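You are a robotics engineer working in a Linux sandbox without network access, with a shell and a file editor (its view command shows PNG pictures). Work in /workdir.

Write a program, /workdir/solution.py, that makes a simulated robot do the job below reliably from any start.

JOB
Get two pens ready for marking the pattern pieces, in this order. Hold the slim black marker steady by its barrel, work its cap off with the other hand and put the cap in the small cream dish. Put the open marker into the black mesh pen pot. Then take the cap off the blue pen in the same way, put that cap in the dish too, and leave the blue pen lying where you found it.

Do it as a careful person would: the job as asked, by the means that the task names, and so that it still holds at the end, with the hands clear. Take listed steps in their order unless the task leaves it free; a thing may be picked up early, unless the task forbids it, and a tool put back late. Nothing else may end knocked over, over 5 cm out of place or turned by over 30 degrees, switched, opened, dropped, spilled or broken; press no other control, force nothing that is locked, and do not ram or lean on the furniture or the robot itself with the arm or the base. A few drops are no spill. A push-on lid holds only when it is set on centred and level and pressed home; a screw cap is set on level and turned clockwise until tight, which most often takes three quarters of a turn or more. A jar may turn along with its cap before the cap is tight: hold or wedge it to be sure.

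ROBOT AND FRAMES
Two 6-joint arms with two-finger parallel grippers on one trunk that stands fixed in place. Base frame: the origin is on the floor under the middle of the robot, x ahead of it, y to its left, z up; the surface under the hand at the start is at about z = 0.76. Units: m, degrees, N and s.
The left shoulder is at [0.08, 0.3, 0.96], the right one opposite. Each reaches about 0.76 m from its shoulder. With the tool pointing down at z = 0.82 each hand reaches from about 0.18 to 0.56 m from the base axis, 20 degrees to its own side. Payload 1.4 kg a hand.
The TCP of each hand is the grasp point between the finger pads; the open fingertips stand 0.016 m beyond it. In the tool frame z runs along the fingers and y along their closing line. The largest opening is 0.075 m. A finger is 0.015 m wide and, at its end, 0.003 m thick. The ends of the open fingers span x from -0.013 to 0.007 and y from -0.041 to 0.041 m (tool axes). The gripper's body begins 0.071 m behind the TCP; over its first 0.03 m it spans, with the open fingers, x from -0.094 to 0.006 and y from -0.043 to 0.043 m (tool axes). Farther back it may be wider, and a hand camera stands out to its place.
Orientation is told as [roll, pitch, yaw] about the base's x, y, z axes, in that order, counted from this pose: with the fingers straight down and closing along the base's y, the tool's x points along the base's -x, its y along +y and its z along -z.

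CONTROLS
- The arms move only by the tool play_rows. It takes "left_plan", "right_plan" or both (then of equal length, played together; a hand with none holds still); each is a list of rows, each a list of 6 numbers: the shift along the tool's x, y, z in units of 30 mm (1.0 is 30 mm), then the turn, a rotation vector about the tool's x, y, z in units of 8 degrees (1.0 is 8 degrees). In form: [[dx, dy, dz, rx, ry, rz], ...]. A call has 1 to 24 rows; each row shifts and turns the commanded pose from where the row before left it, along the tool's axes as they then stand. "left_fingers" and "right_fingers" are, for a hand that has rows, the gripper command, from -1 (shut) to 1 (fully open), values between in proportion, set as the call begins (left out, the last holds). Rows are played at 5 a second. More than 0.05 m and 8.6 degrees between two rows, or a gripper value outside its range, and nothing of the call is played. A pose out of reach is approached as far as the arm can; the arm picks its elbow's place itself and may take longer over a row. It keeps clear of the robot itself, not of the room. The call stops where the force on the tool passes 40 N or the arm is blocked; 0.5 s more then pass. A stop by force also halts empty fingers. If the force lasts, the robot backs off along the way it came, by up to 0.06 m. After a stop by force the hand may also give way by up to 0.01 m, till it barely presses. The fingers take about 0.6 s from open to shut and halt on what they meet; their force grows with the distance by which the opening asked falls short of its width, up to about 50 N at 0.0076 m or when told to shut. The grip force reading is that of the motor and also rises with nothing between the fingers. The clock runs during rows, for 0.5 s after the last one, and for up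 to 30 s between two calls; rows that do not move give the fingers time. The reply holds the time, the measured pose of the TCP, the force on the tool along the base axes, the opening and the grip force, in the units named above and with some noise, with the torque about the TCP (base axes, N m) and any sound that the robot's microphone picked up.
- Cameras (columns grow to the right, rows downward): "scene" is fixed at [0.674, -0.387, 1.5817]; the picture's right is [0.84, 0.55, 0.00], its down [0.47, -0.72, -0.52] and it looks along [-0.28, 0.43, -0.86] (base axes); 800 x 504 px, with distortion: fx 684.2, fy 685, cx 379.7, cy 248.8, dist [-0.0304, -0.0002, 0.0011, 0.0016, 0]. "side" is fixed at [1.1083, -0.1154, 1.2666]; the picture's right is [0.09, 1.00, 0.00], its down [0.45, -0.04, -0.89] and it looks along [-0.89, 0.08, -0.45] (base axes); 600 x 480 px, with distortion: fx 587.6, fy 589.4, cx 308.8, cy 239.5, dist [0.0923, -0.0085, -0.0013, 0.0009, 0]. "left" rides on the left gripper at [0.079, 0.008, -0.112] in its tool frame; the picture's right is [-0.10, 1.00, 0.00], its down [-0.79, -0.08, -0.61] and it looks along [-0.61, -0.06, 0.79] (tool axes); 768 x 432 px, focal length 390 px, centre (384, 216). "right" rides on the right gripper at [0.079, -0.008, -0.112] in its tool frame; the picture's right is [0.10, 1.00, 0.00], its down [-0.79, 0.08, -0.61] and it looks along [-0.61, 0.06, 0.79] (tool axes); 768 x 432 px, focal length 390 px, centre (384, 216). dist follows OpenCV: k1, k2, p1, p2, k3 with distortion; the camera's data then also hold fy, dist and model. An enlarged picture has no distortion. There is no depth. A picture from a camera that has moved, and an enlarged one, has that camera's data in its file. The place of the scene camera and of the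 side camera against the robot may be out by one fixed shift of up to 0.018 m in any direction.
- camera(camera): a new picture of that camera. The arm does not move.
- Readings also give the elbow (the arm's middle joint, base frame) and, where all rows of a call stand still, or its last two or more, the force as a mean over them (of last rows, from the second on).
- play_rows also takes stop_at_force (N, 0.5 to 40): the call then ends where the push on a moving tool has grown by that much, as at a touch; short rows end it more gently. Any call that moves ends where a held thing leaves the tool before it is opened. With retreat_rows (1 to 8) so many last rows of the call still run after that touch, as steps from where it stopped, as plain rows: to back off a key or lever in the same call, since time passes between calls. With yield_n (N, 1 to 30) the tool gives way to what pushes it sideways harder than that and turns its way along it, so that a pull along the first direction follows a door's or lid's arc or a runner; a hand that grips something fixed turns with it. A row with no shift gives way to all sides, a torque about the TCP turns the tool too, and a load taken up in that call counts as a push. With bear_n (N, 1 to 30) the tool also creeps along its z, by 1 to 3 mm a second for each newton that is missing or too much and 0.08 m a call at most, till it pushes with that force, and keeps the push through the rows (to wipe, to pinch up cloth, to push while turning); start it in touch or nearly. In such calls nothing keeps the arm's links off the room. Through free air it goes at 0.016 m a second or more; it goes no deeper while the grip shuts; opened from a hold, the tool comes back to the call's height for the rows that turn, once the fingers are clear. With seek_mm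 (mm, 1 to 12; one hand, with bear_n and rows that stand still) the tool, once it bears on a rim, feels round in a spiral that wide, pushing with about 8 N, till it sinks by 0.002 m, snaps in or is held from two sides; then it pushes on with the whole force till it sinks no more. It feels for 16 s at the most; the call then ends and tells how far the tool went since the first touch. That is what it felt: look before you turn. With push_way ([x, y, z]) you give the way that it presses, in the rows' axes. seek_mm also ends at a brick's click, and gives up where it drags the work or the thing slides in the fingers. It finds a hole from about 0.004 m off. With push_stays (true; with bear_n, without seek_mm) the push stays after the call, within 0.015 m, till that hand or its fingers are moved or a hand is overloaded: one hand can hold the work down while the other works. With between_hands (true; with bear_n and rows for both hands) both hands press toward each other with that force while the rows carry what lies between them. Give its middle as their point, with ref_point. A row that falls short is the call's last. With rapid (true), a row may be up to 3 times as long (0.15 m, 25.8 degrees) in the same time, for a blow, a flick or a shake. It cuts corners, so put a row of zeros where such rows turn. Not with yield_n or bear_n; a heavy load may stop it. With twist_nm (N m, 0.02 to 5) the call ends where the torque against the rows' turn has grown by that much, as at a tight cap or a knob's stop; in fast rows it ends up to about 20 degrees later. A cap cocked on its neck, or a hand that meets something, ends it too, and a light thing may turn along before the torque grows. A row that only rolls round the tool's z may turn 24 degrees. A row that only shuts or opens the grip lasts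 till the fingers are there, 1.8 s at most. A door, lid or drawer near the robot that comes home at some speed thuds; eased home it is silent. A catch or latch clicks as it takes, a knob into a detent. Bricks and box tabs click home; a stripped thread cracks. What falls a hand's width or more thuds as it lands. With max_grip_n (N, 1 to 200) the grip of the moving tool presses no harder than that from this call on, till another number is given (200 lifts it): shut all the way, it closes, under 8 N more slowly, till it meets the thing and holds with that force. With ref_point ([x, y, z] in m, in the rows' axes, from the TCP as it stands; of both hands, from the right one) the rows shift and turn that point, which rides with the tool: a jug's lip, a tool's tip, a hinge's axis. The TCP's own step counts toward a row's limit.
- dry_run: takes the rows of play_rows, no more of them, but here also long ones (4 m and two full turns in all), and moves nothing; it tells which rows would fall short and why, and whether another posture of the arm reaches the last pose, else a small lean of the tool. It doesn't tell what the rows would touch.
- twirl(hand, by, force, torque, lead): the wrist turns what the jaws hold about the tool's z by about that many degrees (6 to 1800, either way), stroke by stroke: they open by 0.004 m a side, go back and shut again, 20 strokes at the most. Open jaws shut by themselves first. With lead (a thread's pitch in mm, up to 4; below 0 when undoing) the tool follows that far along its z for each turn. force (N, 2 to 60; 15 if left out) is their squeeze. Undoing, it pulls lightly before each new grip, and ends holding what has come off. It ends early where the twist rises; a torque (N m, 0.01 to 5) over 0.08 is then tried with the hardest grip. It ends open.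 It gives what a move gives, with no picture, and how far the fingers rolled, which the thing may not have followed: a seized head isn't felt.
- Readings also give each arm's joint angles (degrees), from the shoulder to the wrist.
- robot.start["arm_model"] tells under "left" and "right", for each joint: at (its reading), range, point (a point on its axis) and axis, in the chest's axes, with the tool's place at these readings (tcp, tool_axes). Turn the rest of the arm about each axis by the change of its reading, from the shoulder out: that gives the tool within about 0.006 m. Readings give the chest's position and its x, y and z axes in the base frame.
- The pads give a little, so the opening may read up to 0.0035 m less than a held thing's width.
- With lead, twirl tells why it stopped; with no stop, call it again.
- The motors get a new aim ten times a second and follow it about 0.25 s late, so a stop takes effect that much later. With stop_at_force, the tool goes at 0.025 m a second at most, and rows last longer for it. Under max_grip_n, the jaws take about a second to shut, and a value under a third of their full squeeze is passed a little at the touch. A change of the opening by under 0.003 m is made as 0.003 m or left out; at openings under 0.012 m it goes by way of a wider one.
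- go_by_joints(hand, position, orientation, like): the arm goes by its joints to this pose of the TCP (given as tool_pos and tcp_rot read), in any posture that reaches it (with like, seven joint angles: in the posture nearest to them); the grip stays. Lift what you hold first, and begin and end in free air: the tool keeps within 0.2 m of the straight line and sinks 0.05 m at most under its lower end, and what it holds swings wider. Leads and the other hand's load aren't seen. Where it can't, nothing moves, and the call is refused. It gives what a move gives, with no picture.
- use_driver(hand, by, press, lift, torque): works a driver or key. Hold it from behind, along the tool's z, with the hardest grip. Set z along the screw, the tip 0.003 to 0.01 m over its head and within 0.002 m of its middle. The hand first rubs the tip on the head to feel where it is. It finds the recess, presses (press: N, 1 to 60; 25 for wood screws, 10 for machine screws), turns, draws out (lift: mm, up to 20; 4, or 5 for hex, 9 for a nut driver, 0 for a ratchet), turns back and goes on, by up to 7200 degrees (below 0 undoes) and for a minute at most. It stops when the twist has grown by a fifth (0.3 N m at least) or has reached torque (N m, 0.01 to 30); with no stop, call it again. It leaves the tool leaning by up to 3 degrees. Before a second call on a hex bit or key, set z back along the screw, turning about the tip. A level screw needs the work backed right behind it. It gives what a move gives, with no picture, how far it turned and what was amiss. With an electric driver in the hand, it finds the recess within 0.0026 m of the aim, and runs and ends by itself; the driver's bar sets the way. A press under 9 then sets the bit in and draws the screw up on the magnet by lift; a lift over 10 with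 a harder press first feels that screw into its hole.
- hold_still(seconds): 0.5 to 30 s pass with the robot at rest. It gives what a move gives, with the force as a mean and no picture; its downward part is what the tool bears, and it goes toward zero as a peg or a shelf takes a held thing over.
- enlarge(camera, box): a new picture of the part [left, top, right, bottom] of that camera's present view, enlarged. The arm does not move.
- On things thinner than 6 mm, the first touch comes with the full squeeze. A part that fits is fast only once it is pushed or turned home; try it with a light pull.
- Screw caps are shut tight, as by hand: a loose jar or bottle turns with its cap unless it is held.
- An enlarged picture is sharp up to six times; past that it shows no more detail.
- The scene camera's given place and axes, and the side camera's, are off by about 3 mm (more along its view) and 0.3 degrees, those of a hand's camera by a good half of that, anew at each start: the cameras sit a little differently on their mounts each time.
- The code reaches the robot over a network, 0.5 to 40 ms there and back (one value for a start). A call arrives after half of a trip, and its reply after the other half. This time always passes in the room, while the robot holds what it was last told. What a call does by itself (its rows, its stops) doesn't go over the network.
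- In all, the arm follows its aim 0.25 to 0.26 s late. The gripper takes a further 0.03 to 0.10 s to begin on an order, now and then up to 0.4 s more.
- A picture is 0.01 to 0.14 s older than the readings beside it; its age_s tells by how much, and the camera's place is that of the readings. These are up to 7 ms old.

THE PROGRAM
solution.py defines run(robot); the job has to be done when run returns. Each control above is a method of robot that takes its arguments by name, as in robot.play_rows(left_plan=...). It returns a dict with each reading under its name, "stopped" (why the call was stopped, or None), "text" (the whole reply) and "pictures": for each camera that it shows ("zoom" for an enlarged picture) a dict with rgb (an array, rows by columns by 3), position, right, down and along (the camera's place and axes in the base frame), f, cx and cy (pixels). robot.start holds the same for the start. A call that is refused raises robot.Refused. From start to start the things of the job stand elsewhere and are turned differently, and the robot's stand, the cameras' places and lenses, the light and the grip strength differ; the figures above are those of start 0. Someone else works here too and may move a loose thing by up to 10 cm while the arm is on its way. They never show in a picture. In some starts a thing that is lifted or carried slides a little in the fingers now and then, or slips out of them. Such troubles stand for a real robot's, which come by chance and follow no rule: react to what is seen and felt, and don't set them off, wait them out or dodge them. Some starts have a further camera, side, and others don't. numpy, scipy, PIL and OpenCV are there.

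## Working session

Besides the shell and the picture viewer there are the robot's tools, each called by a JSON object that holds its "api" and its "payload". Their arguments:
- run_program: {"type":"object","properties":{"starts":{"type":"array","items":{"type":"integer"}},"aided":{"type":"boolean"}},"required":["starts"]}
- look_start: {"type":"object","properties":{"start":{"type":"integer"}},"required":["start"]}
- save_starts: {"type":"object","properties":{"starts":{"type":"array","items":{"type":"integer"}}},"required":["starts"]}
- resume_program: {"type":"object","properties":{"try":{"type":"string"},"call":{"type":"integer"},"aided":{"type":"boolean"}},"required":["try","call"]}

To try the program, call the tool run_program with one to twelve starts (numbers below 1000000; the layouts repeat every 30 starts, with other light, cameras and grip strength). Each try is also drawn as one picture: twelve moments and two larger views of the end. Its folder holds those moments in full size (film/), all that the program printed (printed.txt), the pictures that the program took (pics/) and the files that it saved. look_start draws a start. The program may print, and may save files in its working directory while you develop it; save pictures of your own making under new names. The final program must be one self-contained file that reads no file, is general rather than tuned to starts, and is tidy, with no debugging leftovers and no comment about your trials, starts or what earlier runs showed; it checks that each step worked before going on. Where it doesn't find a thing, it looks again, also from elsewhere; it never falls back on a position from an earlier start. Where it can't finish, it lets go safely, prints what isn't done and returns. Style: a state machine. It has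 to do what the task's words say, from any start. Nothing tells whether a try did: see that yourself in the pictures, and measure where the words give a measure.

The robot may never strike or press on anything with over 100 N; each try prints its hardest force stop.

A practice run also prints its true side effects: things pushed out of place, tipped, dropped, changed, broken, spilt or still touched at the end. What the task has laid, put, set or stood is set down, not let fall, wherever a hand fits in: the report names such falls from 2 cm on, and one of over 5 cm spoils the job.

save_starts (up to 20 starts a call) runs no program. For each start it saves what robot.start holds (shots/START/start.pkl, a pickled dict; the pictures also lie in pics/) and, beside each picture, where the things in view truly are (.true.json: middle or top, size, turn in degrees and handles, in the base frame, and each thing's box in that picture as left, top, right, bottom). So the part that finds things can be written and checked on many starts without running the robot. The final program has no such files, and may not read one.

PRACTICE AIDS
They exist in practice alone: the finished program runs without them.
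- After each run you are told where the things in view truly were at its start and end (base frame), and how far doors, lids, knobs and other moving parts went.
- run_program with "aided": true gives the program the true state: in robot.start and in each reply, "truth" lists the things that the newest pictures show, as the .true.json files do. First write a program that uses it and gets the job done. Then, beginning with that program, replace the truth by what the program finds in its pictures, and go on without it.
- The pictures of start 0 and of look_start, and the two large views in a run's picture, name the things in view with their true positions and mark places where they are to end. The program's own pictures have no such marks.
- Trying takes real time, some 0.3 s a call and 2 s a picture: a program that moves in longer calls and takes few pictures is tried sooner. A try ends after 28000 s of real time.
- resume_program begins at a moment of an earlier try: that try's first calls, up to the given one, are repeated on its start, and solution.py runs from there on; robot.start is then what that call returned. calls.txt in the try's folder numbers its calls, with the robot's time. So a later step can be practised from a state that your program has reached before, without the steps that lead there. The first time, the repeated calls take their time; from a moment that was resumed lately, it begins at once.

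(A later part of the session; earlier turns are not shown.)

```bash
cd /workdir; cat dev/src/i_job.py
```

```text
# ---------------------------------------------------------------------------- the job

RED_PEN = capped("red pen", "red")
CAP_SLANTS = DEG * np.array([(-35, 20), (160, 210)])
BARREL_SLANTS = {"pot": DEG * np.array([(30, 55)]), "table": DEG * np.array([(-10, 30), (150, 190)])}
MOST_VISITS = 9


class State(Enum):
    SURVEY = auto()
    FETCH_PEN = auto()
    JOIN_HANDS = auto()
    PULL_CAP = auto()
    FETCH_CAP = auto()
    DISH_CAP = auto()
    FETCH_BARREL = auto()
    POT_BARREL = auto()
    RETURN_BARREL = auto()
    CHECK_ALL = auto()
    RECOVER = auto()
    GIVE_UP = auto()
    END = auto()


class Pen:
    """One of the two pens, where it is to go ("pot" or "table"), and how far it has got."""

    def __init__(self, name, colour, goal):
        self.whole, self.barrel, self.cap = (shape(name, colour) for shape in (capped, bare, cap_of))
        self.name, self.goal = name, goal
        self.found_at = None
        self.lifted = self.open = self.cap_in_dish = self.put_away = False

    def undone(self):
        place = "in the pen pot" if self.goal == "pot" else "back in its place"
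        steps = ((self.open, f"take the cap off the {self.name}"),
                 (self.cap_in_dish, f"put the {self.cap.name} in the dish"),
                 (self.put_away, f"put the {self.barrel.name} {place}"))
        return [step for done, step in steps if not done]

    def is_back(self, rod):
        return (length(rod.origin - self.found_at.origin) < 0.033
                and rod.axis @ self.found_at.axis > np.cos(20 * DEG))


class Job:
    """The state machine. Each state is the method of its name, and returns the next state."""

    def __init__(self, robot):
        self.rig = Rig(robot)
        self.lookout, self.planner = Lookout(self.rig), Planner(self.rig)
        self.pens = [Pen("black marker", "black", "pot"), Pen("blue pen", "blue", "table")]
        self.state, self.surveyed = State.SURVEY, False
        self.visits = Counter()

    def run(self):
        while self.state is not State.END:
            self.state = self.step()
        undone = [step for pen in self.pens for step in pen.undone()]
        print("Not done: " + "; ".join(undone) + "." if undone else "The job is done.")

    def step(self):
        state = self.state
        self.visits[state] += 1
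        if self.visits[state] > MOST_VISITS * (2 if state is State.RECOVER else 1):
            return State.GIVE_UP
        try:
            return getattr(self, state.name.lower())()
        except (Setback, self.rig.robot.Refused) as trouble:
            print(f"Setback in {state.name}: {trouble}")
            return State.RECOVER

    @property
    def pen(self):
        return next((pen for pen in self.pens if pen.undone()), None)

    def holders(self, part):
        return [arm for arm in self.rig.arms if arm.load is not None and arm.load.part == part]

    def next_state(self):
        """What comes next, by how far the job has got and what the hands hold."""
        pen = self.pen
        if pen is None:
            return State.CHECK_ALL
        if not pen.open:
            return (State.FETCH_PEN, State.JOIN_HANDS, State.PULL_CAP)[len(self.holders(pen.whole))]
        if not pen.cap_in_dish:
            return State.DISH_CAP if self.holders(pen.cap) else State.FETCH_CAP
        if not self.holders(pen.barrel):
            return State.FETCH_BARREL
        return State.POT_BARREL if pen.goal == "pot" else State.RETURN_BARREL

    # -- plans

    def dish_plan(self, arm, load):
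        spot = self.rig.dish + [0, 0.012 * (1 if self.pen is self.pens[0] else -1), DISH_FLOOR]
        return self.planner.lay(arm, load, spot, 0.008 if self.pen is self.pens[0] else 0.028)

    def goal_plan(self, arm, load):
        if self.pen.goal == "pot":
            return self.planner.stand_in_pot(arm, load)
        place = self.pen.found_at
        for spread in (0.018, 0.03):
            plan = self.planner.lay(arm, load, self.rig.on_surface(place.origin), spread, place.heading)
            if plan[0] < FEASIBLE:
                break
        return plan

    def meeting_plan(self, arm, load, start):
        if load.by_cap:
            return self.planner.meeting(arm, load, start, REAR_GRIP, BARREL_SLANTS[self.pen.goal])
        return self.planner.meeting(arm, load, start, CAP_GRIP, CAP_SLANTS)

    def onward_cost(self, arm, load, start):
        """The cost of all that a hand's hold on a part has yet to serve for."""
        pen = self.pen
        if load.part != pen.whole:
            return (self.dish_plan if load.part == pen.cap else self.goal_plan)(arm, load)[0]
        cost, _, grip, _ = self.meeting_plan(arm, load, start)
        for hand, hold in ((arm, load), (self.rig.other(arm), grip)):
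            part = pen.cap if hold.by_cap else pen.barrel
            cost += self.onward_cost(hand, Load(part, hold.rod, hold.place), start)
        return cost + 2 * load.by_cap

    def choose_grip(self, part, rod, stretches):
        """The best (arm, stretch of the part, flip) for picking a part up."""
        choices = [(*self.planner.pick(arm, rod, places, flip), arm, places, flip)
                   for arm in self.rig.arms if arm.load is None
                   for places in stretches for flip in (0, np.pi)]
        least, best = np.inf, None
        for cost, pose, arm, places, flip in sorted(choices, key=lambda choice: choice[0]):
            if cost < min(FEASIBLE, least - 2):
                cost += self.onward_cost(arm, gripped(part, rod, pose), arm.solve(*pose)[0])
                if cost < least:
                    least, best = cost, (arm, places, flip)
        if best is None:
            for arm in self.rig.arms:
                if arm.load is not None:
                    self.put_aside(arm)
            raise Setback(f"no free hand can get at the {part.name}")
        return best

    # -- actions that several states share

    def clear_the_way(self, arm, *poses):
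        """Take the other arm away from where this one is going."""
        other = self.rig.other(arm)
        if other.load is None:
            self.rig.park(other)
            return
        goal = self.planner.make_way(other, poses)
        if length(goal - other.q) > 2 * DEG:
            self.rig.travel(other, goal)

    def hover(self, arm, pose, height):
        """Go above a pose, as high as asked or as the arm can."""
        q, margins = arm.solve(*raised(pose, np.linspace(height, min(height, 0.03), 8)))
        self.rig.travel(arm, q[np.minimum(margins, 3 * DEG).argmax()], 0.004 if height <= STANDOFF else 0.02)

    def roomy_side(self, part, rod):
        """The level way from a lying part's near neighbour to it, and the place that is nearest;
        no way if it lies free."""
        places = np.linspace(*part.span, 15)
        across = unit(np.cross(UP, rod.axis))
        left, right = (self.rig.room_gaps(rod.at(places) + side * across, CAP_RADIUS) for side in (0.003, -0.003))
        crowded = min(left.min(), right.min()) < 0.01
        return crowded * np.sign(left.min() - right.min()) * across, places[np.minimum(left, right).argmin()]

    def pick_up(self, part, rod, stretches):
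        """Pick a lying part up. It is looked at anew at each stage of the way down."""
        rig = self.rig
        rig.lying.pop(part, None)
        arm, places, flip = self.choose_grip(part, rod, stretches)
        pose = self.planner.pick(arm, rod, places, flip)[1]
        self.clear_the_way(arm, pose, raised(pose, 0.12))
        rig.fingers(arm, APPROACH_OPENING)
        for height in (0.12, STANDOFF, 0.018):
            if height < STANDOFF:
                rig.glide(arm, *raised(pose, height))
            else:
                self.hover(arm, pose, height)
            middle = rig.last_seen[part] = rod.at(part.middle)
            views = self.lookout.look(middle, arm)
            seen = self.lookout.find_again(part, rod, views)
            if seen is None and height == STANDOFF:
                raise Setback(f"the {part.name} does not show under the hand")
            if seen and (length(seen.at(part.middle) - middle) > 0.012 or seen.axis @ rod.axis < 0.95):
                raise Setback(f"the {part.name} lies otherwise than before")
            if height == STANDOFF:
                self.lookout.follow_neighbours(middle, views)
            rod, before = seen or rod, pose
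            cost, pose = self.planner.pick(arm, rod, places, flip)
            if cost > FEASIBLE or height < STANDOFF and length(to_rotvec(before[1].T @ pose[1])) > 10 * DEG:
                raise Setback(f"something has come in the way of the {part.name}")

        # Beside a neighbour, the fingers are turned a little so as to swing the part away from it.
        away, nearest = self.roomy_side(part, rod)
        swing = np.sign(np.cross(rod.at(nearest) - pose[0], away)[2]) * 2.5 * DEG
        pose = pose[0], turn(2, swing) @ pose[1]
        rig.fingers(arm, RELEASE_OPENING + 0.003)
        rig.glide(arm, *pose, pace=0.2, tolerance=0.001)
        if not rig.grip(arm):
            rig.let_go(arm, RELEASE_OPENING)
            raise Setback(f"the fingers missed the {part.name}")
        self.pen.lifted = True
        arm.load = gripped(part, rod, arm.pose)
        rig.glide(arm, pose[0] + 0.01 * away + 0.03 * UP, pose[1], pace=0.3, tolerance=0.01)

    def set_down(self, arm, pose):
        """Lower the load from above a pose till it rests, let go and lift the hand."""
        rig, part = self.rig, arm.load.part
        if length((arm.pose[0] - pose[0])[:2]) > 0.005 or length(to_rotvec(arm.pose[1].T @ pose[1])) > 4 * DEG:
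            self.hover(arm, pose, 0.035)
        rig.glide(arm, *pose, pace=0.3, tolerance=0.003)
        if length(arm.pose[0] - pose[0]) > 0.016:
            rig.glide(arm, *raised(pose, STANDOFF), tolerance=0.02)
            raise Setback(f"the {part.name} met something on the way down")
        rod = arm.load.rod.out_of(*arm.pose)
        rig.last_seen[part] = rod.at(part.middle)
        rig.let_go(arm, RELEASE_OPENING)
        rig.glide(arm, *raised(pose, STANDOFF), tolerance=0.02)
        return rod

    def put_aside(self, arm):
        """Lay the load on a free part of the table."""
        self.clear_the_way(arm, arm.pose)
        cost, pose = self.planner.lay(arm, arm.load, np.array([0.47, 0.08 * arm.side, TABLE]), 0.16)
        if cost > 2 * FEASIBLE:
            raise Setback(f"there is no place to lay the {arm.load.part.name} down")
        self.clear_the_way(arm, pose)
        self.set_down(arm, pose)
        self.rig.park(arm)

    def withdraw(self, arm):
        """One hand lets go of a pen that the other hand holds."""
        self.rig.let_go(arm, APPROACH_OPENING)
        self.rig.glide(arm, *backed_off(arm.pose, STANDOFF), tolerance=0.02)

    def locate(self, part):
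        def find(view, middle, half):
            return self.lookout.find_lying(part, view, middle, half)

        return self.lookout.seek(part.name, find, self.rig.last_seen.get(part))

    def shows(self, test, point):
        """Whether a test holds for the scene camera's view of a point, or for a free hand's."""
        rig = self.rig
        if test(self.lookout.look(point)[0]):
            return True
        for arm in sorted(rig.arms, key=lambda hand: -hand.side * point[1]):
            if arm.load is None:
                rig.travel(arm, rig.viewpoint(arm, point, 0.26))
                seen = test(self.lookout.look(point, arm)[0])
                rig.park(arm)
                if seen:
                    return True
        return False

    def is_in_dish(self, cap):
        return self.shows(lambda view: self.lookout.cap_in_dish(cap, view), self.rig.dish)

    def is_in_pot(self, barrel):
        return self.shows(lambda view: score_in_pot(view, self.rig.pot, barrel) > POTTED_SCORE,
                          self.rig.pot + 0.07 * UP)

    # -- states

    def survey(self):
        """Calibrate the arms near the pens, and find the things."""
        rig, lookout = self.rig, self.lookout
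        rig.calibration = None
        scene = rig.overview()
        for part in [pen.whole for pen in self.pens] + [RED_PEN]:
            rod, sureness = lookout.find_lying(part, scene, WORK_AREA, WORK_HALF)
            if sureness > 0.85:
                rig.last_seen[part] = rod.origin
        places = [rig.last_seen.get(pen.whole, WORK_AREA) for pen in self.pens]
        rig.calibrate(scene, places + [np.mean(places, axis=0)])
        lookout.seek_vessels()
        for part in (self.pens[1].whole, RED_PEN):
            with suppress(Setback):
                rig.lying[part] = self.locate(part)
        self.surveyed = True
        return self.next_state()

    def fetch_pen(self):
        pen = self.pen
        rod = self.locate(pen.whole)
        if not pen.lifted:
            pen.found_at = rod
        barrel = (REAR_GRIP, REAR_GRIP + 0.008) if pen.goal == "pot" else (MIDDLE_GRIP, REAR_GRIP)
        self.pick_up(pen.whole, rod, [barrel, (CAP_GRIP, CAP_GRIP + 0.002)])
        return State.JOIN_HANDS

    def join_hands(self):
        """Hold the pen out, and take its other end with the free hand."""
        rig = self.rig
        holder, = self.holders(self.pen.whole)
        taker = rig.other(holder)
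        rig.park(taker)
        self.lookout.measure_load(holder, self.lookout.look(holder.pose[0]))
        cost, q, grip, roll = self.meeting_plan(holder, holder.load, holder.q)
        if cost > FEASIBLE or abs(holder.load.place - CAP_MOUTH) < 0.006:
            self.put_aside(holder)
            return State.FETCH_PEN
        rig.travel(holder, q, 0.005)
        rig.fingers(taker, APPROACH_OPENING)

        def aim():
            return tool_pose(holder.load.rod.out_of(*holder.pose), grip.rod, roll)

        self.lookout.measure_load(holder, self.lookout.look(aim()[0]))
        for _ in range(3):
            pose = aim()
            waiting = backed_off(pose, STANDOFF)
            if max(self.planner.strain(taker, p, APPROACH_OPENING)[0] for p in (pose, waiting)) > FEASIBLE:
                raise Setback("the free hand cannot get at the pen")
            rig.travel(taker, taker.solve(*waiting)[0], 0.004)
            self.lookout.measure_load(holder, self.lookout.look(pose[0], taker))
            if length(aim()[0] - pose[0]) < 0.008:
                break
        rig.glide(taker, *aim())
        if not rig.grip(taker):
            self.withdraw(taker)
            self.lookout.inspect_load(holder)
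            raise Setback("the free hand missed the pen")
        taker.load = grip
        rig.check_loads()
        return State.PULL_CAP

    def pull_cap(self):
        """Pull along the pen, ever harder, while the other hand holds against it."""
        rig, pen = self.rig, self.pen
        holder, capper = sorted(rig.arms, key=lambda arm: arm.load.place)
        starts = {arm: arm.q for arm in rig.arms}

        def spacing():
            return np.subtract(*(arm.load.rod.out_of(*arm.pose).at(arm.load.place) for arm in (capper, holder)))

        def commands(force):
            return {arm: pushing(starts[arm], arm.load.point, way * force * unit(line) @ arm.pose_at(starts[arm])[1])
                    for arm, way in ((holder, -1), (capper, 1))}

        def exert(force):
            rig.play({arm: [arm.command_for(q)] for arm, q in commands(force).items()})

        def parted():
            return length(spacing()) > length(line) + 0.03

        line, force, rig.heard_pop = spacing(), 0, False
        try:
            while force < HARDEST_PULL and not parted():
                force += 2.5 if force < 5 else 1
                if force > self.planner.pull and any(
                        self.planner.strain(arm, arm.pose_at(q), HOLD_OPENING)[0] > FEASIBLE
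                        for arm, q in commands(force).items()):
                    self.planner.pull = force + 3
                    break
                exert(force)
                if min(holder.opening, capper.opening) < THINNEST_HOLD:
                    break
        except Setback:
            force = 0
        pen.open = rig.heard_pop or parted() and min(holder.opening, capper.opening) > THINNEST_HOLD
        if pen.open:
            holder.load.part, capper.load.part = pen.barrel, pen.cap
        rig.check_loads()
        if not pen.open:
            for rest in np.arange(0, force - 1, 2)[::-1]:
                exert(rest)
            self.withdraw(capper)
            raise Setback("the cap did not come off")
        return State.DISH_CAP

    def fetch_cap(self):
        pen = self.pen
        if self.is_in_dish(pen.cap):
            pen.cap_in_dish = True
        else:
            self.pick_up(pen.cap, self.locate(pen.cap), [(pen.cap.middle, pen.cap.middle + 0.002)])
        return self.next_state()

    def dish_cap(self):
        rig, pen = self.rig, self.pen
        arm, = self.holders(pen.cap)
        views = self.lookout.look(rig.dish)
        for _ in range(3):
            dish, earlier_views = rig.dish, views
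            cost, pose = self.dish_plan(arm, arm.load)
            if cost > FEASIBLE:
                self.put_aside(arm)
                return State.FETCH_CAP
            self.clear_the_way(arm, pose, raised(pose, STANDOFF))
            self.hover(arm, pose, 0.045)
            views = self.lookout.look(rig.dish, arm)
            if length(rig.dish - dish) < 0.01:
                break
        else:
            raise Setback("the dish does not stay in its place")
        first = self.pens[0].cap
        beside = self.lookout.cap_in_dish(first, *earlier_views, *views) if pen.cap != first else None
        pose = self.dish_plan(arm, arm.load)[1]
        if beside is not None:
            rig.lying[first] = beside
            pose = cheapest([self.dish_plan(arm, arm.load), (FEASIBLE, raised(pose, 0.008))])[1]
            del rig.lying[first]
        self.set_down(arm, pose)
        pen.cap_in_dish = self.lookout.cap_in_dish(pen.cap, *self.lookout.look(rig.dish, arm)) is not None
        rig.park(arm)
        return self.next_state()

    def fetch_barrel(self):
        rig, pen = self.rig, self.pen
        if pen.goal == "pot" and self.is_in_pot(pen.barrel):
            pen.put_away = rig.pot_filled = True
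            return self.next_state()
        rod = self.locate(pen.barrel)
        if pen.goal == "pot":
            self.pick_up(pen.barrel, rod, [(REAR_GRIP, REAR_GRIP + 0.008), (0, 0.035)])
        elif pen.is_back(rod):
            pen.put_away = True
        else:
            self.pick_up(pen.barrel, rod, [(0, REAR_GRIP), (0, 0.03)])
        return self.next_state()

    def pot_barrel(self):
        rig, pen = self.rig, self.pen
        arm, = self.holders(pen.barrel)
        self.lookout.inspect_load(arm)
        for approach in range(4):
            cost, inside, above = self.planner.stand_in_pot(arm, arm.load, steady=approach > 0)
            if cost > FEASIBLE:
                self.put_aside(arm)
                return State.FETCH_BARREL
            foot = arm.load.rod.out_of(*arm.pose).at(arm.load.free_end)
            over_pot = length(foot[:2] - rig.pot[:2]) < 0.015
            if over_pot and length(to_rotvec(arm.pose[1].T @ above[1])) < 15 * DEG:
                break
            self.clear_the_way(arm, inside, above)
            rig.travel(arm, arm.solve(*above)[0], 0.004)
            self.lookout.inspect_load(arm)
        else:
            raise Setback("the marker did not come to hang over the pot")
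        if rig.other_gaps(arm, *rig.body(arm, arm.solve(*inside)[0])).min() < 0.05:
            rig.park(rig.other(arm))
        rig.glide(arm, *above, tolerance=0.004)
        rig.glide(arm, *inside, tolerance=0.004)
        rig.last_seen[pen.barrel] = rig.pot
        rig.let_go(arm, APPROACH_OPENING)
        rig.glide(arm, *raised(backed_off(inside, 0.03), 0.04), tolerance=0.02)
        rig.pot_filled = True
        for hand in (rig.other(arm), arm):
            rig.park(hand)
        pen.put_away = rig.pot_filled = self.is_in_pot(pen.barrel)
        return self.next_state()

    def return_barrel(self):
        rig, pen = self.rig, self.pen
        arm, = self.holders(pen.barrel)
        self.lookout.inspect_load(arm)
        cost, pose = self.goal_plan(arm, arm.load)
        if cost < FEASIBLE:
            self.clear_the_way(arm, pose)
            self.hover(arm, pose, 0.035)
            self.lookout.follow_neighbours(pen.found_at.origin, self.lookout.inspect_load(arm))
            cost, pose = self.goal_plan(arm, arm.load)
        if cost > FEASIBLE:
            self.put_aside(arm)
            return State.FETCH_BARREL
        if rig.other_gaps(arm, *rig.body(arm, arm.solve(*pose)[0])).min() < 0.05:
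            rig.park(rig.other(arm))
        rod = self.set_down(arm, pose)
        rod = self.lookout.find_again(pen.barrel, rod, self.lookout.look(rod.origin, arm))
        pen.put_away = rod is not None and pen.is_back(rod)
        return self.next_state()

    def check_all(self):
        """With the hands out of the way, see that everything is still where it belongs."""
        for arm in self.rig.arms:
            self.rig.park(arm)
        for pen in self.pens:
            pen.cap_in_dish = self.is_in_dish(pen.cap)
            pen.put_away = (self.is_in_pot(pen.barrel) if pen.goal == "pot"
                            else pen.is_back(self.locate(pen.barrel)))
        return State.END if self.pen is None else self.next_state()

    def recover(self):
        """After a setback: see what the hands still hold, take the empty ones away, look again."""
        rig = self.rig
        rig.call("hold_still", seconds=1)
        rig.drop_lost_loads()
        for arm in rig.arms:
            if arm.load is None:
                rig.fingers(arm, RELEASE_OPENING)
                if arm.pose[0][2] < TABLE + 0.04:
                    rig.glide(arm, *raised(arm.pose, 0.04), tolerance=0.02)
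                rig.park(arm)
        if not self.surveyed:
            return State.SURVEY
        self.lookout.seek_vessels()
        return self.next_state()

    def give_up(self):
        """Lay down what the hands hold, and take them away."""
        for arm in self.rig.arms * 2:
            try:
                if arm.load is not None and len(self.holders(arm.load.part)) == 2:
                    self.withdraw(arm)
                if arm.load is not None:
                    self.put_aside(arm)
                self.rig.park(arm)
            except (Setback, self.rig.robot.Refused) as trouble:
                print(f"Setback in letting go: {trouble}")
                self.rig.drop_lost_loads()
        return State.END


def run(robot):
    Job(robot).run()
```

```bash
cd /workdir; cat dev/src/f_rig.py dev/src/h_look.py
```

```text
# ---------------------------------------------------------------------------- moving and looking

THINNEST_HOLD, THICKEST_HOLD = 0.005, 0.017


class Setback(Exception):
    """A step did not work out. The job takes stock and tries again."""


class Rig:
    """The robot at its table: moves that keep clear of the things, and calibrated views."""

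    def __init__(self, robot):
        self.robot = robot
        self.arms = [Arm(name, robot.start) for name in ("left", "right")]
        self.calibration = None
        self.dish = self.pot = None
        self.pot_filled = False
        self.lying = {}
        self.last_seen = {}
        self.heard_pop = False

    def other(self, arm):
        return self.arms[arm is self.arms[0]]

    # -- clearances

    def room_gaps(self, centres, radii):
        """For each ball, its distance from the trunk, the dish, the pot, lying pens and the
        clutter at the sides."""
        gaps = np.maximum(0.45 - np.abs(centres[..., 1]), centres[..., 2] - TABLE - 0.15)
        gaps = np.minimum(gaps, trunk_distance(centres - np.mean([arm.base_shift for arm in self.arms], 0)))
        walls = [(self.dish, (0.032, DISH_FLOOR), (DISH_RADIUS, DISH_HEIGHT)),
                 (self.pot, (POT_RADIUS, 0), (POT_RADIUS, POT_HEIGHT))]
        if self.pot_filled:
            walls += [(self.pot, (0, 0.14), (0.055, 0.125)), (self.pot, (0.05, 0.1), (0.055, 0.125))]
        for middle, low, high in walls:
            if middle is not None:
                section = np.stack([length(centres[..., :2] - middle[:2]), centres[..., 2] - TABLE], -1)
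                gaps = np.minimum(gaps, segment_distance(section, np.array(low), np.array(high)))
        for part, rod in self.lying.items():
            gaps = np.minimum(gaps, segment_distance(centres, *rod.at(part.span)) - CAP_RADIUS)
        return gaps - radii

    @staticmethod
    def body(arm, q, opening=None, load=None):
        """Balls that cover an arm and, after them, what it holds."""
        centres, radii = arm.balls(q, arm.opening if opening is None else opening)
        if load is not None:
            rod = load.rod.out_of(*arm.pose_at(q))
            held = [rod.at(place) for place in np.linspace(*load.part.span, LOAD_BALLS)]
            centres = np.concatenate([centres, np.stack(held, -2)], -2)
            radii = np.r_[radii, [0.008] * LOAD_BALLS]
        return centres, radii

    def other_gaps(self, arm, centres, radii):
        """For each ball, its distance from the other arm as that stands."""
        other = self.other(arm)
        return ball_gaps(centres, radii, *self.body(other, other.q, load=other.load)).min(-1)

    def clearance(self, arm, q):
        """The least distance of an arm and its load from anything else. As long as the pot's
        place is not known, it may stand anywhere."""
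        centres, radii = self.body(arm, q, load=arm.load)
        gaps = np.minimum(self.room_gaps(centres, radii), self.other_gaps(arm, centres, radii))
        floor = TABLE + (0.9 * POT_HEIGHT if self.pot is None else 0)
        return np.minimum(gaps, centres[..., 2] - radii - floor).min(-1)

    def table_margin(self, points):
        """How far points lie inside the part of the table that the hands' cameras have seen."""
        corners = cv2.convexHull(self.calibration.table_points.astype(np.float32))[:, 0]
        along = unit(np.roll(corners, -1, axis=0) - corners)
        inward = np.stack([-along[:, 1], along[:, 0]], -1)
        return (points[..., :2] @ inward.T - (corners * inward).sum(1)).min(-1)

    def hazard(self, points):
        """A cost for holding something at points that have no open table under them."""
        below = points * [1, 1, 0] + (TABLE + 0.02) * UP
        margin = np.maximum(self.table_margin(below), -0.04)
        return 5 * shortfall(margin, 0.08) + 3 * shortfall(self.room_gaps(below, 0), 0.06)

    def on_surface(self, point):
        """The point of the table, or of the cloth on it, under a point."""
        if self.calibration is None:
            return np.r_[point[:2], TABLE]
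        grid = self.calibration.grid
        i, j = np.clip((point[:2] - grid[0, 0, :2]) / Calibration.CELL, 0, len(grid) - 1).astype(int)
        return np.r_[point[:2], grid[i, j, 2]]

    # -- moves

    def call(self, control, **arguments):
        reply = getattr(self.robot, control)(**arguments)
        for arm in self.arms:
            arm.read(reply)
        self.heard_pop |= "pop" in str(reply.get("heard"))
        return reply

    def drop_lost_loads(self):
        """Forget the loads of hands whose fingers have closed up. Gives the parts concerned."""
        lost = []
        for arm in self.arms:
            if arm.load is not None and arm.opening < THINNEST_HOLD:
                lost.append(arm.load.part)
                self.last_seen[arm.load.part] = arm.load.rod.out_of(*arm.pose).at(arm.load.part.middle)
                arm.load = None
        return lost

    def check_loads(self):
        for part in self.drop_lost_loads():
            raise Setback(f"the {part.name} slipped out of the fingers")

    def rest_where_it_is(self, arm):
        """After a stop the commanded pose is unknown: make it the measured one."""
        position, rotation = arm.command = arm.read_pose
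        angles = Rotation.from_matrix(rotation @ np.diag([-1.0, 1.0, -1.0])).as_euler("xyz", True)
        try:
            self.call("go_by_joints", hand=arm.name, position=position.tolist(),
                      orientation=angles.tolist(), like=arm.posture)
        except self.robot.Refused:
            pass

    def play(self, courses):
        """Command, for one arm or both, a list of poses as the robot counts them."""
        plans = {}
        for arm, poses in courses.items():
            plans[arm.name + "_plan"] = [
                np.r_[(goal - here) @ axes / 0.03, to_rotvec(axes.T @ goal_axes) / (8 * DEG)].tolist()
                for (here, axes), (goal, goal_axes) in zip([arm.command] + poses, poses)]
        reply = self.call("play_rows", **plans)
        trouble = "a pose is out of reach" if "out of reach" in reply["text"] else reply["stopped"]
        for arm, poses in courses.items():
            arm.command = poses[-1]
            if trouble:
                arm.shunned = arm.shunned[-2:] + [arm.commanded_q]
                self.rest_where_it_is(arm)
        if trouble:
            raise Setback(f"a move fell short: {trouble}")

    def follow(self, arm, waypoints, pace=1.0):
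        """Command the joints along straight lines through waypoints."""
        poses, start = [arm.command], arm.commanded_q
        for goal in waypoints:
            shares = np.linspace(0, 1, 21)[:, None]
            positions, rotations = arm.command_for(start + shares * (goal - start))
            steps = 20 * max(length(np.diff(positions, axis=0)).max() / 0.03,
                             length(to_rotvec(transposed(rotations[:-1]) @ rotations[1:])).max() / (7 * DEG))
            shares = np.linspace(0, 1, int(steps / pace) + 2)[1:, None]
            poses += zip(*arm.command_for(start + shares * (goal - start)))
            start = goal
        for first in range(1, len(poses), 24):
            self.play({arm: poses[first:first + 24]})
            self.check_loads()

    def settle(self, arm, q, tolerance=0.0015, tries=4):
        """Lead the command past the goal until the soft joints have got there."""
        position, rotation = arm.pose_at(q)
        for _ in range(tries):
            if (length(position - arm.pose[0]) < tolerance
                    and length(to_rotvec(rotation.T @ arm.pose[1])) < 15 * tolerance):
                break
            lead = arm.commanded_q - arm.q
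            self.follow(arm, [q + np.clip(lead, -MOST_LEAD, MOST_LEAD)])
        if length(position - arm.pose[0]) > tolerance + 0.025:
            self.rest_where_it_is(arm)
            raise Setback(f"the {arm.name} hand is held back")

    def go(self, arm, waypoints, pace=1.0, tolerance=0.0015):
        goal = waypoints[-1]
        last_leg = goal - ([arm.q] + list(waypoints))[-2]
        lead = 0.8 * FRICTION_LAG * np.tanh(last_leg / (0.15 * DEG))
        self.follow(arm, list(waypoints[:-1]) + [goal + lead], pace)
        self.settle(arm, goal, tolerance)

    def glide(self, arm, position, rotation, pace=0.4, tolerance=0.0015):
        """Move the tool along a straight line."""
        here, axes = arm.pose
        shares = np.linspace(0, 1, int(length(position - here) / 0.03) + 2)[1:, None]
        waypoints, margins = arm.solve(here + shares * (position - here),
                                       from_rotvec(shares * to_rotvec(rotation @ axes.T)) @ axes)
        if margins.min() < -3 * DEG:
            raise Setback(f"a straight move is out of the {arm.name} arm's reach")
        self.go(arm, waypoints, pace, tolerance)

    def route(self, arm, goal):
        """Waypoints to joint angles by a way that is clear."""
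        start = arm.q
        shares = np.linspace(0, 1, 31)
        bumps = np.stack([np.interp(shares, [0, 0.2, 0.8, 1], row) for row in np.eye(4)[1:3]], -1)
        straight = start + shares[:, None] * (goal - start)
        ends = self.clearance(arm, straight[[0, -1]])
        wanted = np.minimum(0.028, np.minimum(ends[0] + 0.1 * shares, ends[1] + 0.1 * shares[::-1]))

        def paths(detours):
            return straight + bumps @ detours.reshape(-1, 2, 6)

        def cost(detours):
            q = paths(detours)
            beyond = np.maximum(JOINT_LIMITS[0] + 6 * DEG - q, q - JOINT_LIMITS[1] + 6 * DEG)
            total = 400 * np.maximum(0, wanted - self.clearance(arm, q)).max(-1)
            total += 50 * np.maximum(0, beyond[:, [6, 24]]).sum((1, 2))
            total += 50 * np.maximum(0, 24 * DEG - q[:, [6, 24], 2]).sum(1)
            places = arm.pose_at(q)[0]
            if arm.load is not None:
                total += 30 * np.maximum(0, 0.05 - self.table_margin(places)).mean(-1)
            return total + 4 * length(np.diff(places, axis=1)).sum(-1) + 0.3 * length(detours)

        detours = np.zeros(12)
        if (wanted - self.clearance(arm, straight)).max() > 0.002:
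            positions, rotations = arm.pose_at(straight[[0, 6, 24, -1]])
            seeds = [detours]
            for rise in (0.02, 0.04, 0.07, 0.1, 0.15):
                raised = arm.solve(positions + rise * UP, rotations)[0]
                seeds += [(raised[pair] - straight[[6, 24]]).ravel() for pair in ([0, 3], [1, 2])]
            limit = np.tile([0.5, 0.7, 0.7, 0.7, 0.6, 0.6], 2)
            detours = search(cost, -limit, limit, 70, 8, np.array(seeds))[0]
        path = paths(detours)[0]
        if (np.minimum(wanted - 0.004, 0.012) - self.clearance(arm, path)).max() > 0:
            raise Setback(f"no clear way for the {arm.name} arm")
        return path[[6, 24, -1]] if detours.any() else path[[-1]]

    def travel(self, arm, goal, tolerance=0.02):
        self.go(arm, self.route(arm, goal), 1.0 if arm.load is None else 0.8, tolerance)

    def fingers(self, arm, opening, force=200):
        self.call("play_rows", max_grip_n=force, **{arm.name + "_plan": [[0] * 6] * 2,
                                                    arm.name + "_fingers": 2 * opening / FULL_OPENING - 1})

    def grip(self, arm):
        """Shut the fingers, gently at first. Tells whether they hold something like a pen."""
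        self.fingers(arm, 0, force=5)
        if arm.opening > THICKEST_HOLD:
            self.call("hold_still", seconds=1.5)
        if arm.opening < THICKEST_HOLD:
            self.fingers(arm, 0)
        return THINNEST_HOLD < arm.opening < THICKEST_HOLD

    def let_go(self, arm, opening):
        arm.load = None
        self.fingers(arm, opening)

    def park(self, arm):
        if length(arm.q - arm.home) > 3 * DEG:
            self.travel(arm, arm.home)

    # -- views

    def hide_arms(self, view, own=None):
        for arm in self.arms:
            for hull in arm.hand_hulls():
                view.hide_hull(hull)
            if arm is not own:
                centres, radii = arm.balls(arm.q, arm.opening)
                first = 2 * len(FINGER_BALLS) if self.calibration else 0
                view.hide_balls(centres[first:], radii[first:] + (0 if self.calibration else 0.008))
        return view

    def overview(self):
        """All that the scene camera sees, in twice its detail."""
        whole = self.robot.camera(camera="scene")["pictures"]["scene"]
        height, width = whole["rgb"].shape[:2]
        boxes = [[x * width, y * height, (x + 0.54) * width, (y + 0.54) * height]
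                 for x in (0, 0.46) for y in (0, 0.46)]
        view = stitch(whole, [self.robot.enlarge(camera="scene", box=[int(b) for b in box])
                              ["pictures"]["zoom"] for box in boxes])
        return self.hide_arms(self.calibration.scene_view(view) if self.calibration else view)

    def scene_close_up(self, point, radius):
        """An enlarged view of the scene camera around a point."""
        whole = self.calibration.scene_view(self.calibration.scene)
        size = whole.size / 2
        share = np.clip(radius * whole.focal / length(point - whole.position) / size[1], 0.17, 0.9)
        corner = np.clip(whole.project(point) / 2 - share * size / 2, 0, (1 - share) * size)
        box = [int(b) for b in (*corner, *(corner + share * size))]
        picture = self.robot.enlarge(camera="scene", box=box)["pictures"]["zoom"]
        return self.hide_arms(self.calibration.scene_view(View(picture)))

    def hand_view(self, arm):
        """A new picture of a hand's camera. It also serves to refine the calibration."""
        self.call("hold_still", seconds=0.5)
        picture = self.robot.camera(camera=arm.name)["pictures"][arm.name]
        self.calibration.learn(arm, picture, self.hide_arms(self.calibration.hand_view(arm, picture), arm))
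        return self.hide_arms(self.calibration.hand_view(arm, picture), arm)

    def viewpoint(self, arm, point, distance=0.24, wrist=None, along=None):
        """Joint angles at which a point shows above the fingertips in a hand's picture, if
        possible with the given angles of the wrist, or seen along the given line."""
        def joints(rows):
            heading, tilt, roll, reach = rows.T
            aim = turn(2, heading) @ turn(1, np.pi - tilt) @ turn(2, heading + roll)
            rotation = aim @ turn(1, 21 * DEG)
            return arm.solve(point - reach[..., None] * aim[..., 2] - rotation @ CAMERA_IN_TOOL, rotation)

        def cost(rows):
            q, margin = joints(rows)
            total = 20 * shortfall(margin, 12 * DEG) + 20 * shortfall(self.clearance(arm, q), 0.045)
            total += 2 * rows[:, 1] ** 2 + np.square((rows[:, 3] - distance) / 0.08)
            if along is not None:
                position, rotation = arm.pose_at(q)
                eye = position + rotation @ CAMERA_IN_TOOL
                sight = eye[:, None] + np.linspace(0, 0.85, 12)[:, None] * (point - eye)[:, None]
                other = self.other(arm)
                free = ball_gaps(sight, np.zeros(12), *other.balls(other.q, other.opening)).min((1, 2))
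                total += 6 * shortfall(np.abs(unit(point - eye) @ along), 0.8) + 4 * shortfall(free, 0.03)
            liked, weight = ((0, 0), 0.1) if wrist is None else (wrist, 3)
            return total + weight * np.square(q[:, 4:] - liked).sum(-1)

        return joints(search(cost, [-np.pi, 0, -np.pi, 0.18], [np.pi, 70 * DEG, np.pi, 0.42], 900)[0])[0]

    def calibrate(self, scene, places):
        """Let each hand look at places on the table with its wrist turned in several ways."""
        self.calibration = Calibration(scene, self.arms)
        wrists = DEG * np.array([(0, 0), (25, 75), (-25, 20), (0, -75), (25, -20), (-20, -50), (0, 50)])
        for arm in self.arms:
            self.fingers(arm, 0.03)
            nearest = sorted(places, key=lambda place: -arm.side * place[1])
            for number, wrist in enumerate(wrists):
                if self.calibration.count(arm) < 4:
                    place = nearest[number % len(nearest)]
                    self.travel(arm, self.viewpoint(arm, place, wrist=wrist * arm.side))
                    self.hand_view(arm)
            self.park(arm)
            if self.calibration.count(arm) < 2:
                raise Setback(f"the {arm.name} hand's pictures do not match the table")


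# ---------------------------------------------------------------------------- keeping track

WORK_AREA, WORK_HALF = np.array([0.53, 0.0, TABLE]), 0.36
NEARBY = 0.13


class Lookout:
    """Finds the things and follows them when they move."""

    def __init__(self, rig):
        self.rig = rig

    def views_in_turn(self, guess):
        """Ever more laborious views, each with the middle and half width of a square to search."""
        rig = self.rig
        free = [arm for arm in rig.arms if arm.load is None]
        middle, half = (WORK_AREA, 0.25) if guess is None else (guess, NEARBY)
        yield rig.scene_close_up(rig.on_surface(middle), half + 0.05), middle, half
        for arm in free:
            rig.park(arm)
        yield rig.overview(), WORK_AREA, WORK_HALF
        places = [WORK_AREA + [x, y, 0] for y in (0, -0.22, 0.22) for x in (-0.1, 0.12)]
        if guess is not None:
            places = [guess] + sorted(places, key=lambda place: length(place - guess))
        for place in places if free else []:
            arm = max(free, key=lambda hand: hand.side * place[1])
            if len(free) == 2:
                rig.park(rig.other(arm))
            rig.travel(arm, rig.viewpoint(arm, rig.on_surface(place), 0.3))
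            yield rig.hand_view(arm), place, 0.18
            yield rig.scene_close_up(rig.on_surface(place), 0.22), place, 0.18

    def seek(self, name, find, guess):
        """Look until `find` is sure of a thing."""
        for view, middle, half in self.views_in_turn(guess):
            found, sureness = find(view, middle, half)
            if sureness > 1:
                return found
        raise Setback(f"the {name} is nowhere to be seen")

    def seek_vessels(self):
        self.rig.pot = self.seek("pot", find_pot, self.rig.pot)
        self.rig.dish = self.seek("dish", find_dish, self.rig.dish)

    def without_others(self, view, part):
        """A view in which the known things that could be taken for a part are hidden."""
        rig, view = self.rig, view.duplicate()
        rods = [(arm.load.part, arm.load.rod.out_of(*arm.pose)) for arm in rig.arms if arm.load]
        rods += [(other, rod) for other, rod in rig.lying.items()
                 if other != part and other.colour == part.colour]
        for other, rod in rods:
            view.hide_balls(rod.at(np.linspace(*other.span, 15)), [0.012] * 15)
        if part.colour == "black" and rig.pot is not None:
            top = (0.06, 0.125) if rig.pot_filled else (POT_RADIUS, POT_HEIGHT)
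            view.hide_hull(np.vstack([ring_points(rig.pot, POT_RADIUS, 0), ring_points(rig.pot, *top)]))
        return view

    def find_lying(self, part, view, middle, half):
        """The pose of a lying part within a square, and a score that is above 1 if it is sure."""
        view, needed = self.without_others(view, part), LYING_SCORE[part.colour]
        best, rod = 0, None
        for place, heading in pen_candidates(view, part, middle, half, 4):
            score, fitted = fit_lying(view, part, self.rig.on_surface(place), heading)
            if score > best:
                best, rod = score, fitted
            if best > 1.25 * needed:
                break
        return rod, best / needed

    def find_again(self, part, rod, views):
        """A lying part's pose, at or near a former one, by the first view that shows it; or None."""
        middle = self.rig.on_surface(rod.at(part.middle))
        for view in views:
            if view.share_seen(rod.at(np.linspace(*part.span, 20))) > 0.5:
                score, fitted = fit_lying(view, part, middle, rod.heading, trust=0.1)
                if score > LYING_SCORE[part.colour]:
                    return fitted
        for view in views:
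            fitted, sureness = self.find_lying(part, view, middle, NEARBY)
            if sureness > 1:
                return fitted
        return None

    def cap_in_dish(self, cap, *views):
        """A cap's pose in the dish, by the first view that shows it there; or None."""
        found = (find_in_dish(self.without_others(view, cap), self.rig.dish, cap) for view in views)
        return next(filter(None, found), None)

    def follow_vessel(self, name, find, place, rim, views):
        found, sureness = max((find(view, place, NEARBY) for view in views), key=lambda pair: pair[1])
        if sureness > 1:
            return found
        if length(found - place) > 0.008 and max(view.share_seen(ring_points(place, *rim)) for view in views) > 0.9:
            raise Setback(f"the {name} is no longer where it was")
        return place

    def look(self, point, *hands):
        """Views of a point by some hands and the scene camera. Also brings the places of the
        dish and the pot up to date."""
        rig = self.rig
        views = [rig.hand_view(arm) for arm in hands] + [rig.scene_close_up(point, 0.17)]
        wide = [rig.scene_close_up((rig.dish + rig.pot) / 2, length(rig.dish - rig.pot) / 2 + 0.16)]
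        rig.check_loads()
        rig.dish = self.follow_vessel("dish", find_dish, rig.dish, (DISH_RADIUS, DISH_HEIGHT), views + wide)
        rig.pot = self.follow_vessel("pot", find_pot, rig.pot, (POT_RADIUS, POT_HEIGHT), views + wide)
        return views

    def follow_neighbours(self, point, views):
        for part, rod in self.rig.lying.items():
            if segment_distance(point, *rod.at(part.span)) < 0.2:
                self.rig.lying[part] = self.find_again(part, rod, views) or rod

    @staticmethod
    def measure_load(arm, views):
        """Bring a held part's pose in the fingers up to date. Tells whether it could be seen."""
        seen = fit_held(views, arm.load, arm.pose)
        arm.load = seen or arm.load
        return seen is not None

    def inspect_load(self, arm):
        """Let the free hand look at a held pen from the side."""
        rig, load, (position, rotation) = self.rig, arm.load, arm.pose
        point = position + rotation @ load.rod.at(0.3 * load.place + 0.7 * load.free_end)
        other = rig.other(arm)
        rig.travel(other, rig.viewpoint(other, point, 0.28, along=rotation[:, 1]))
        views = self.look(point, other)
        self.measure_load(arm, views)
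        return views
```

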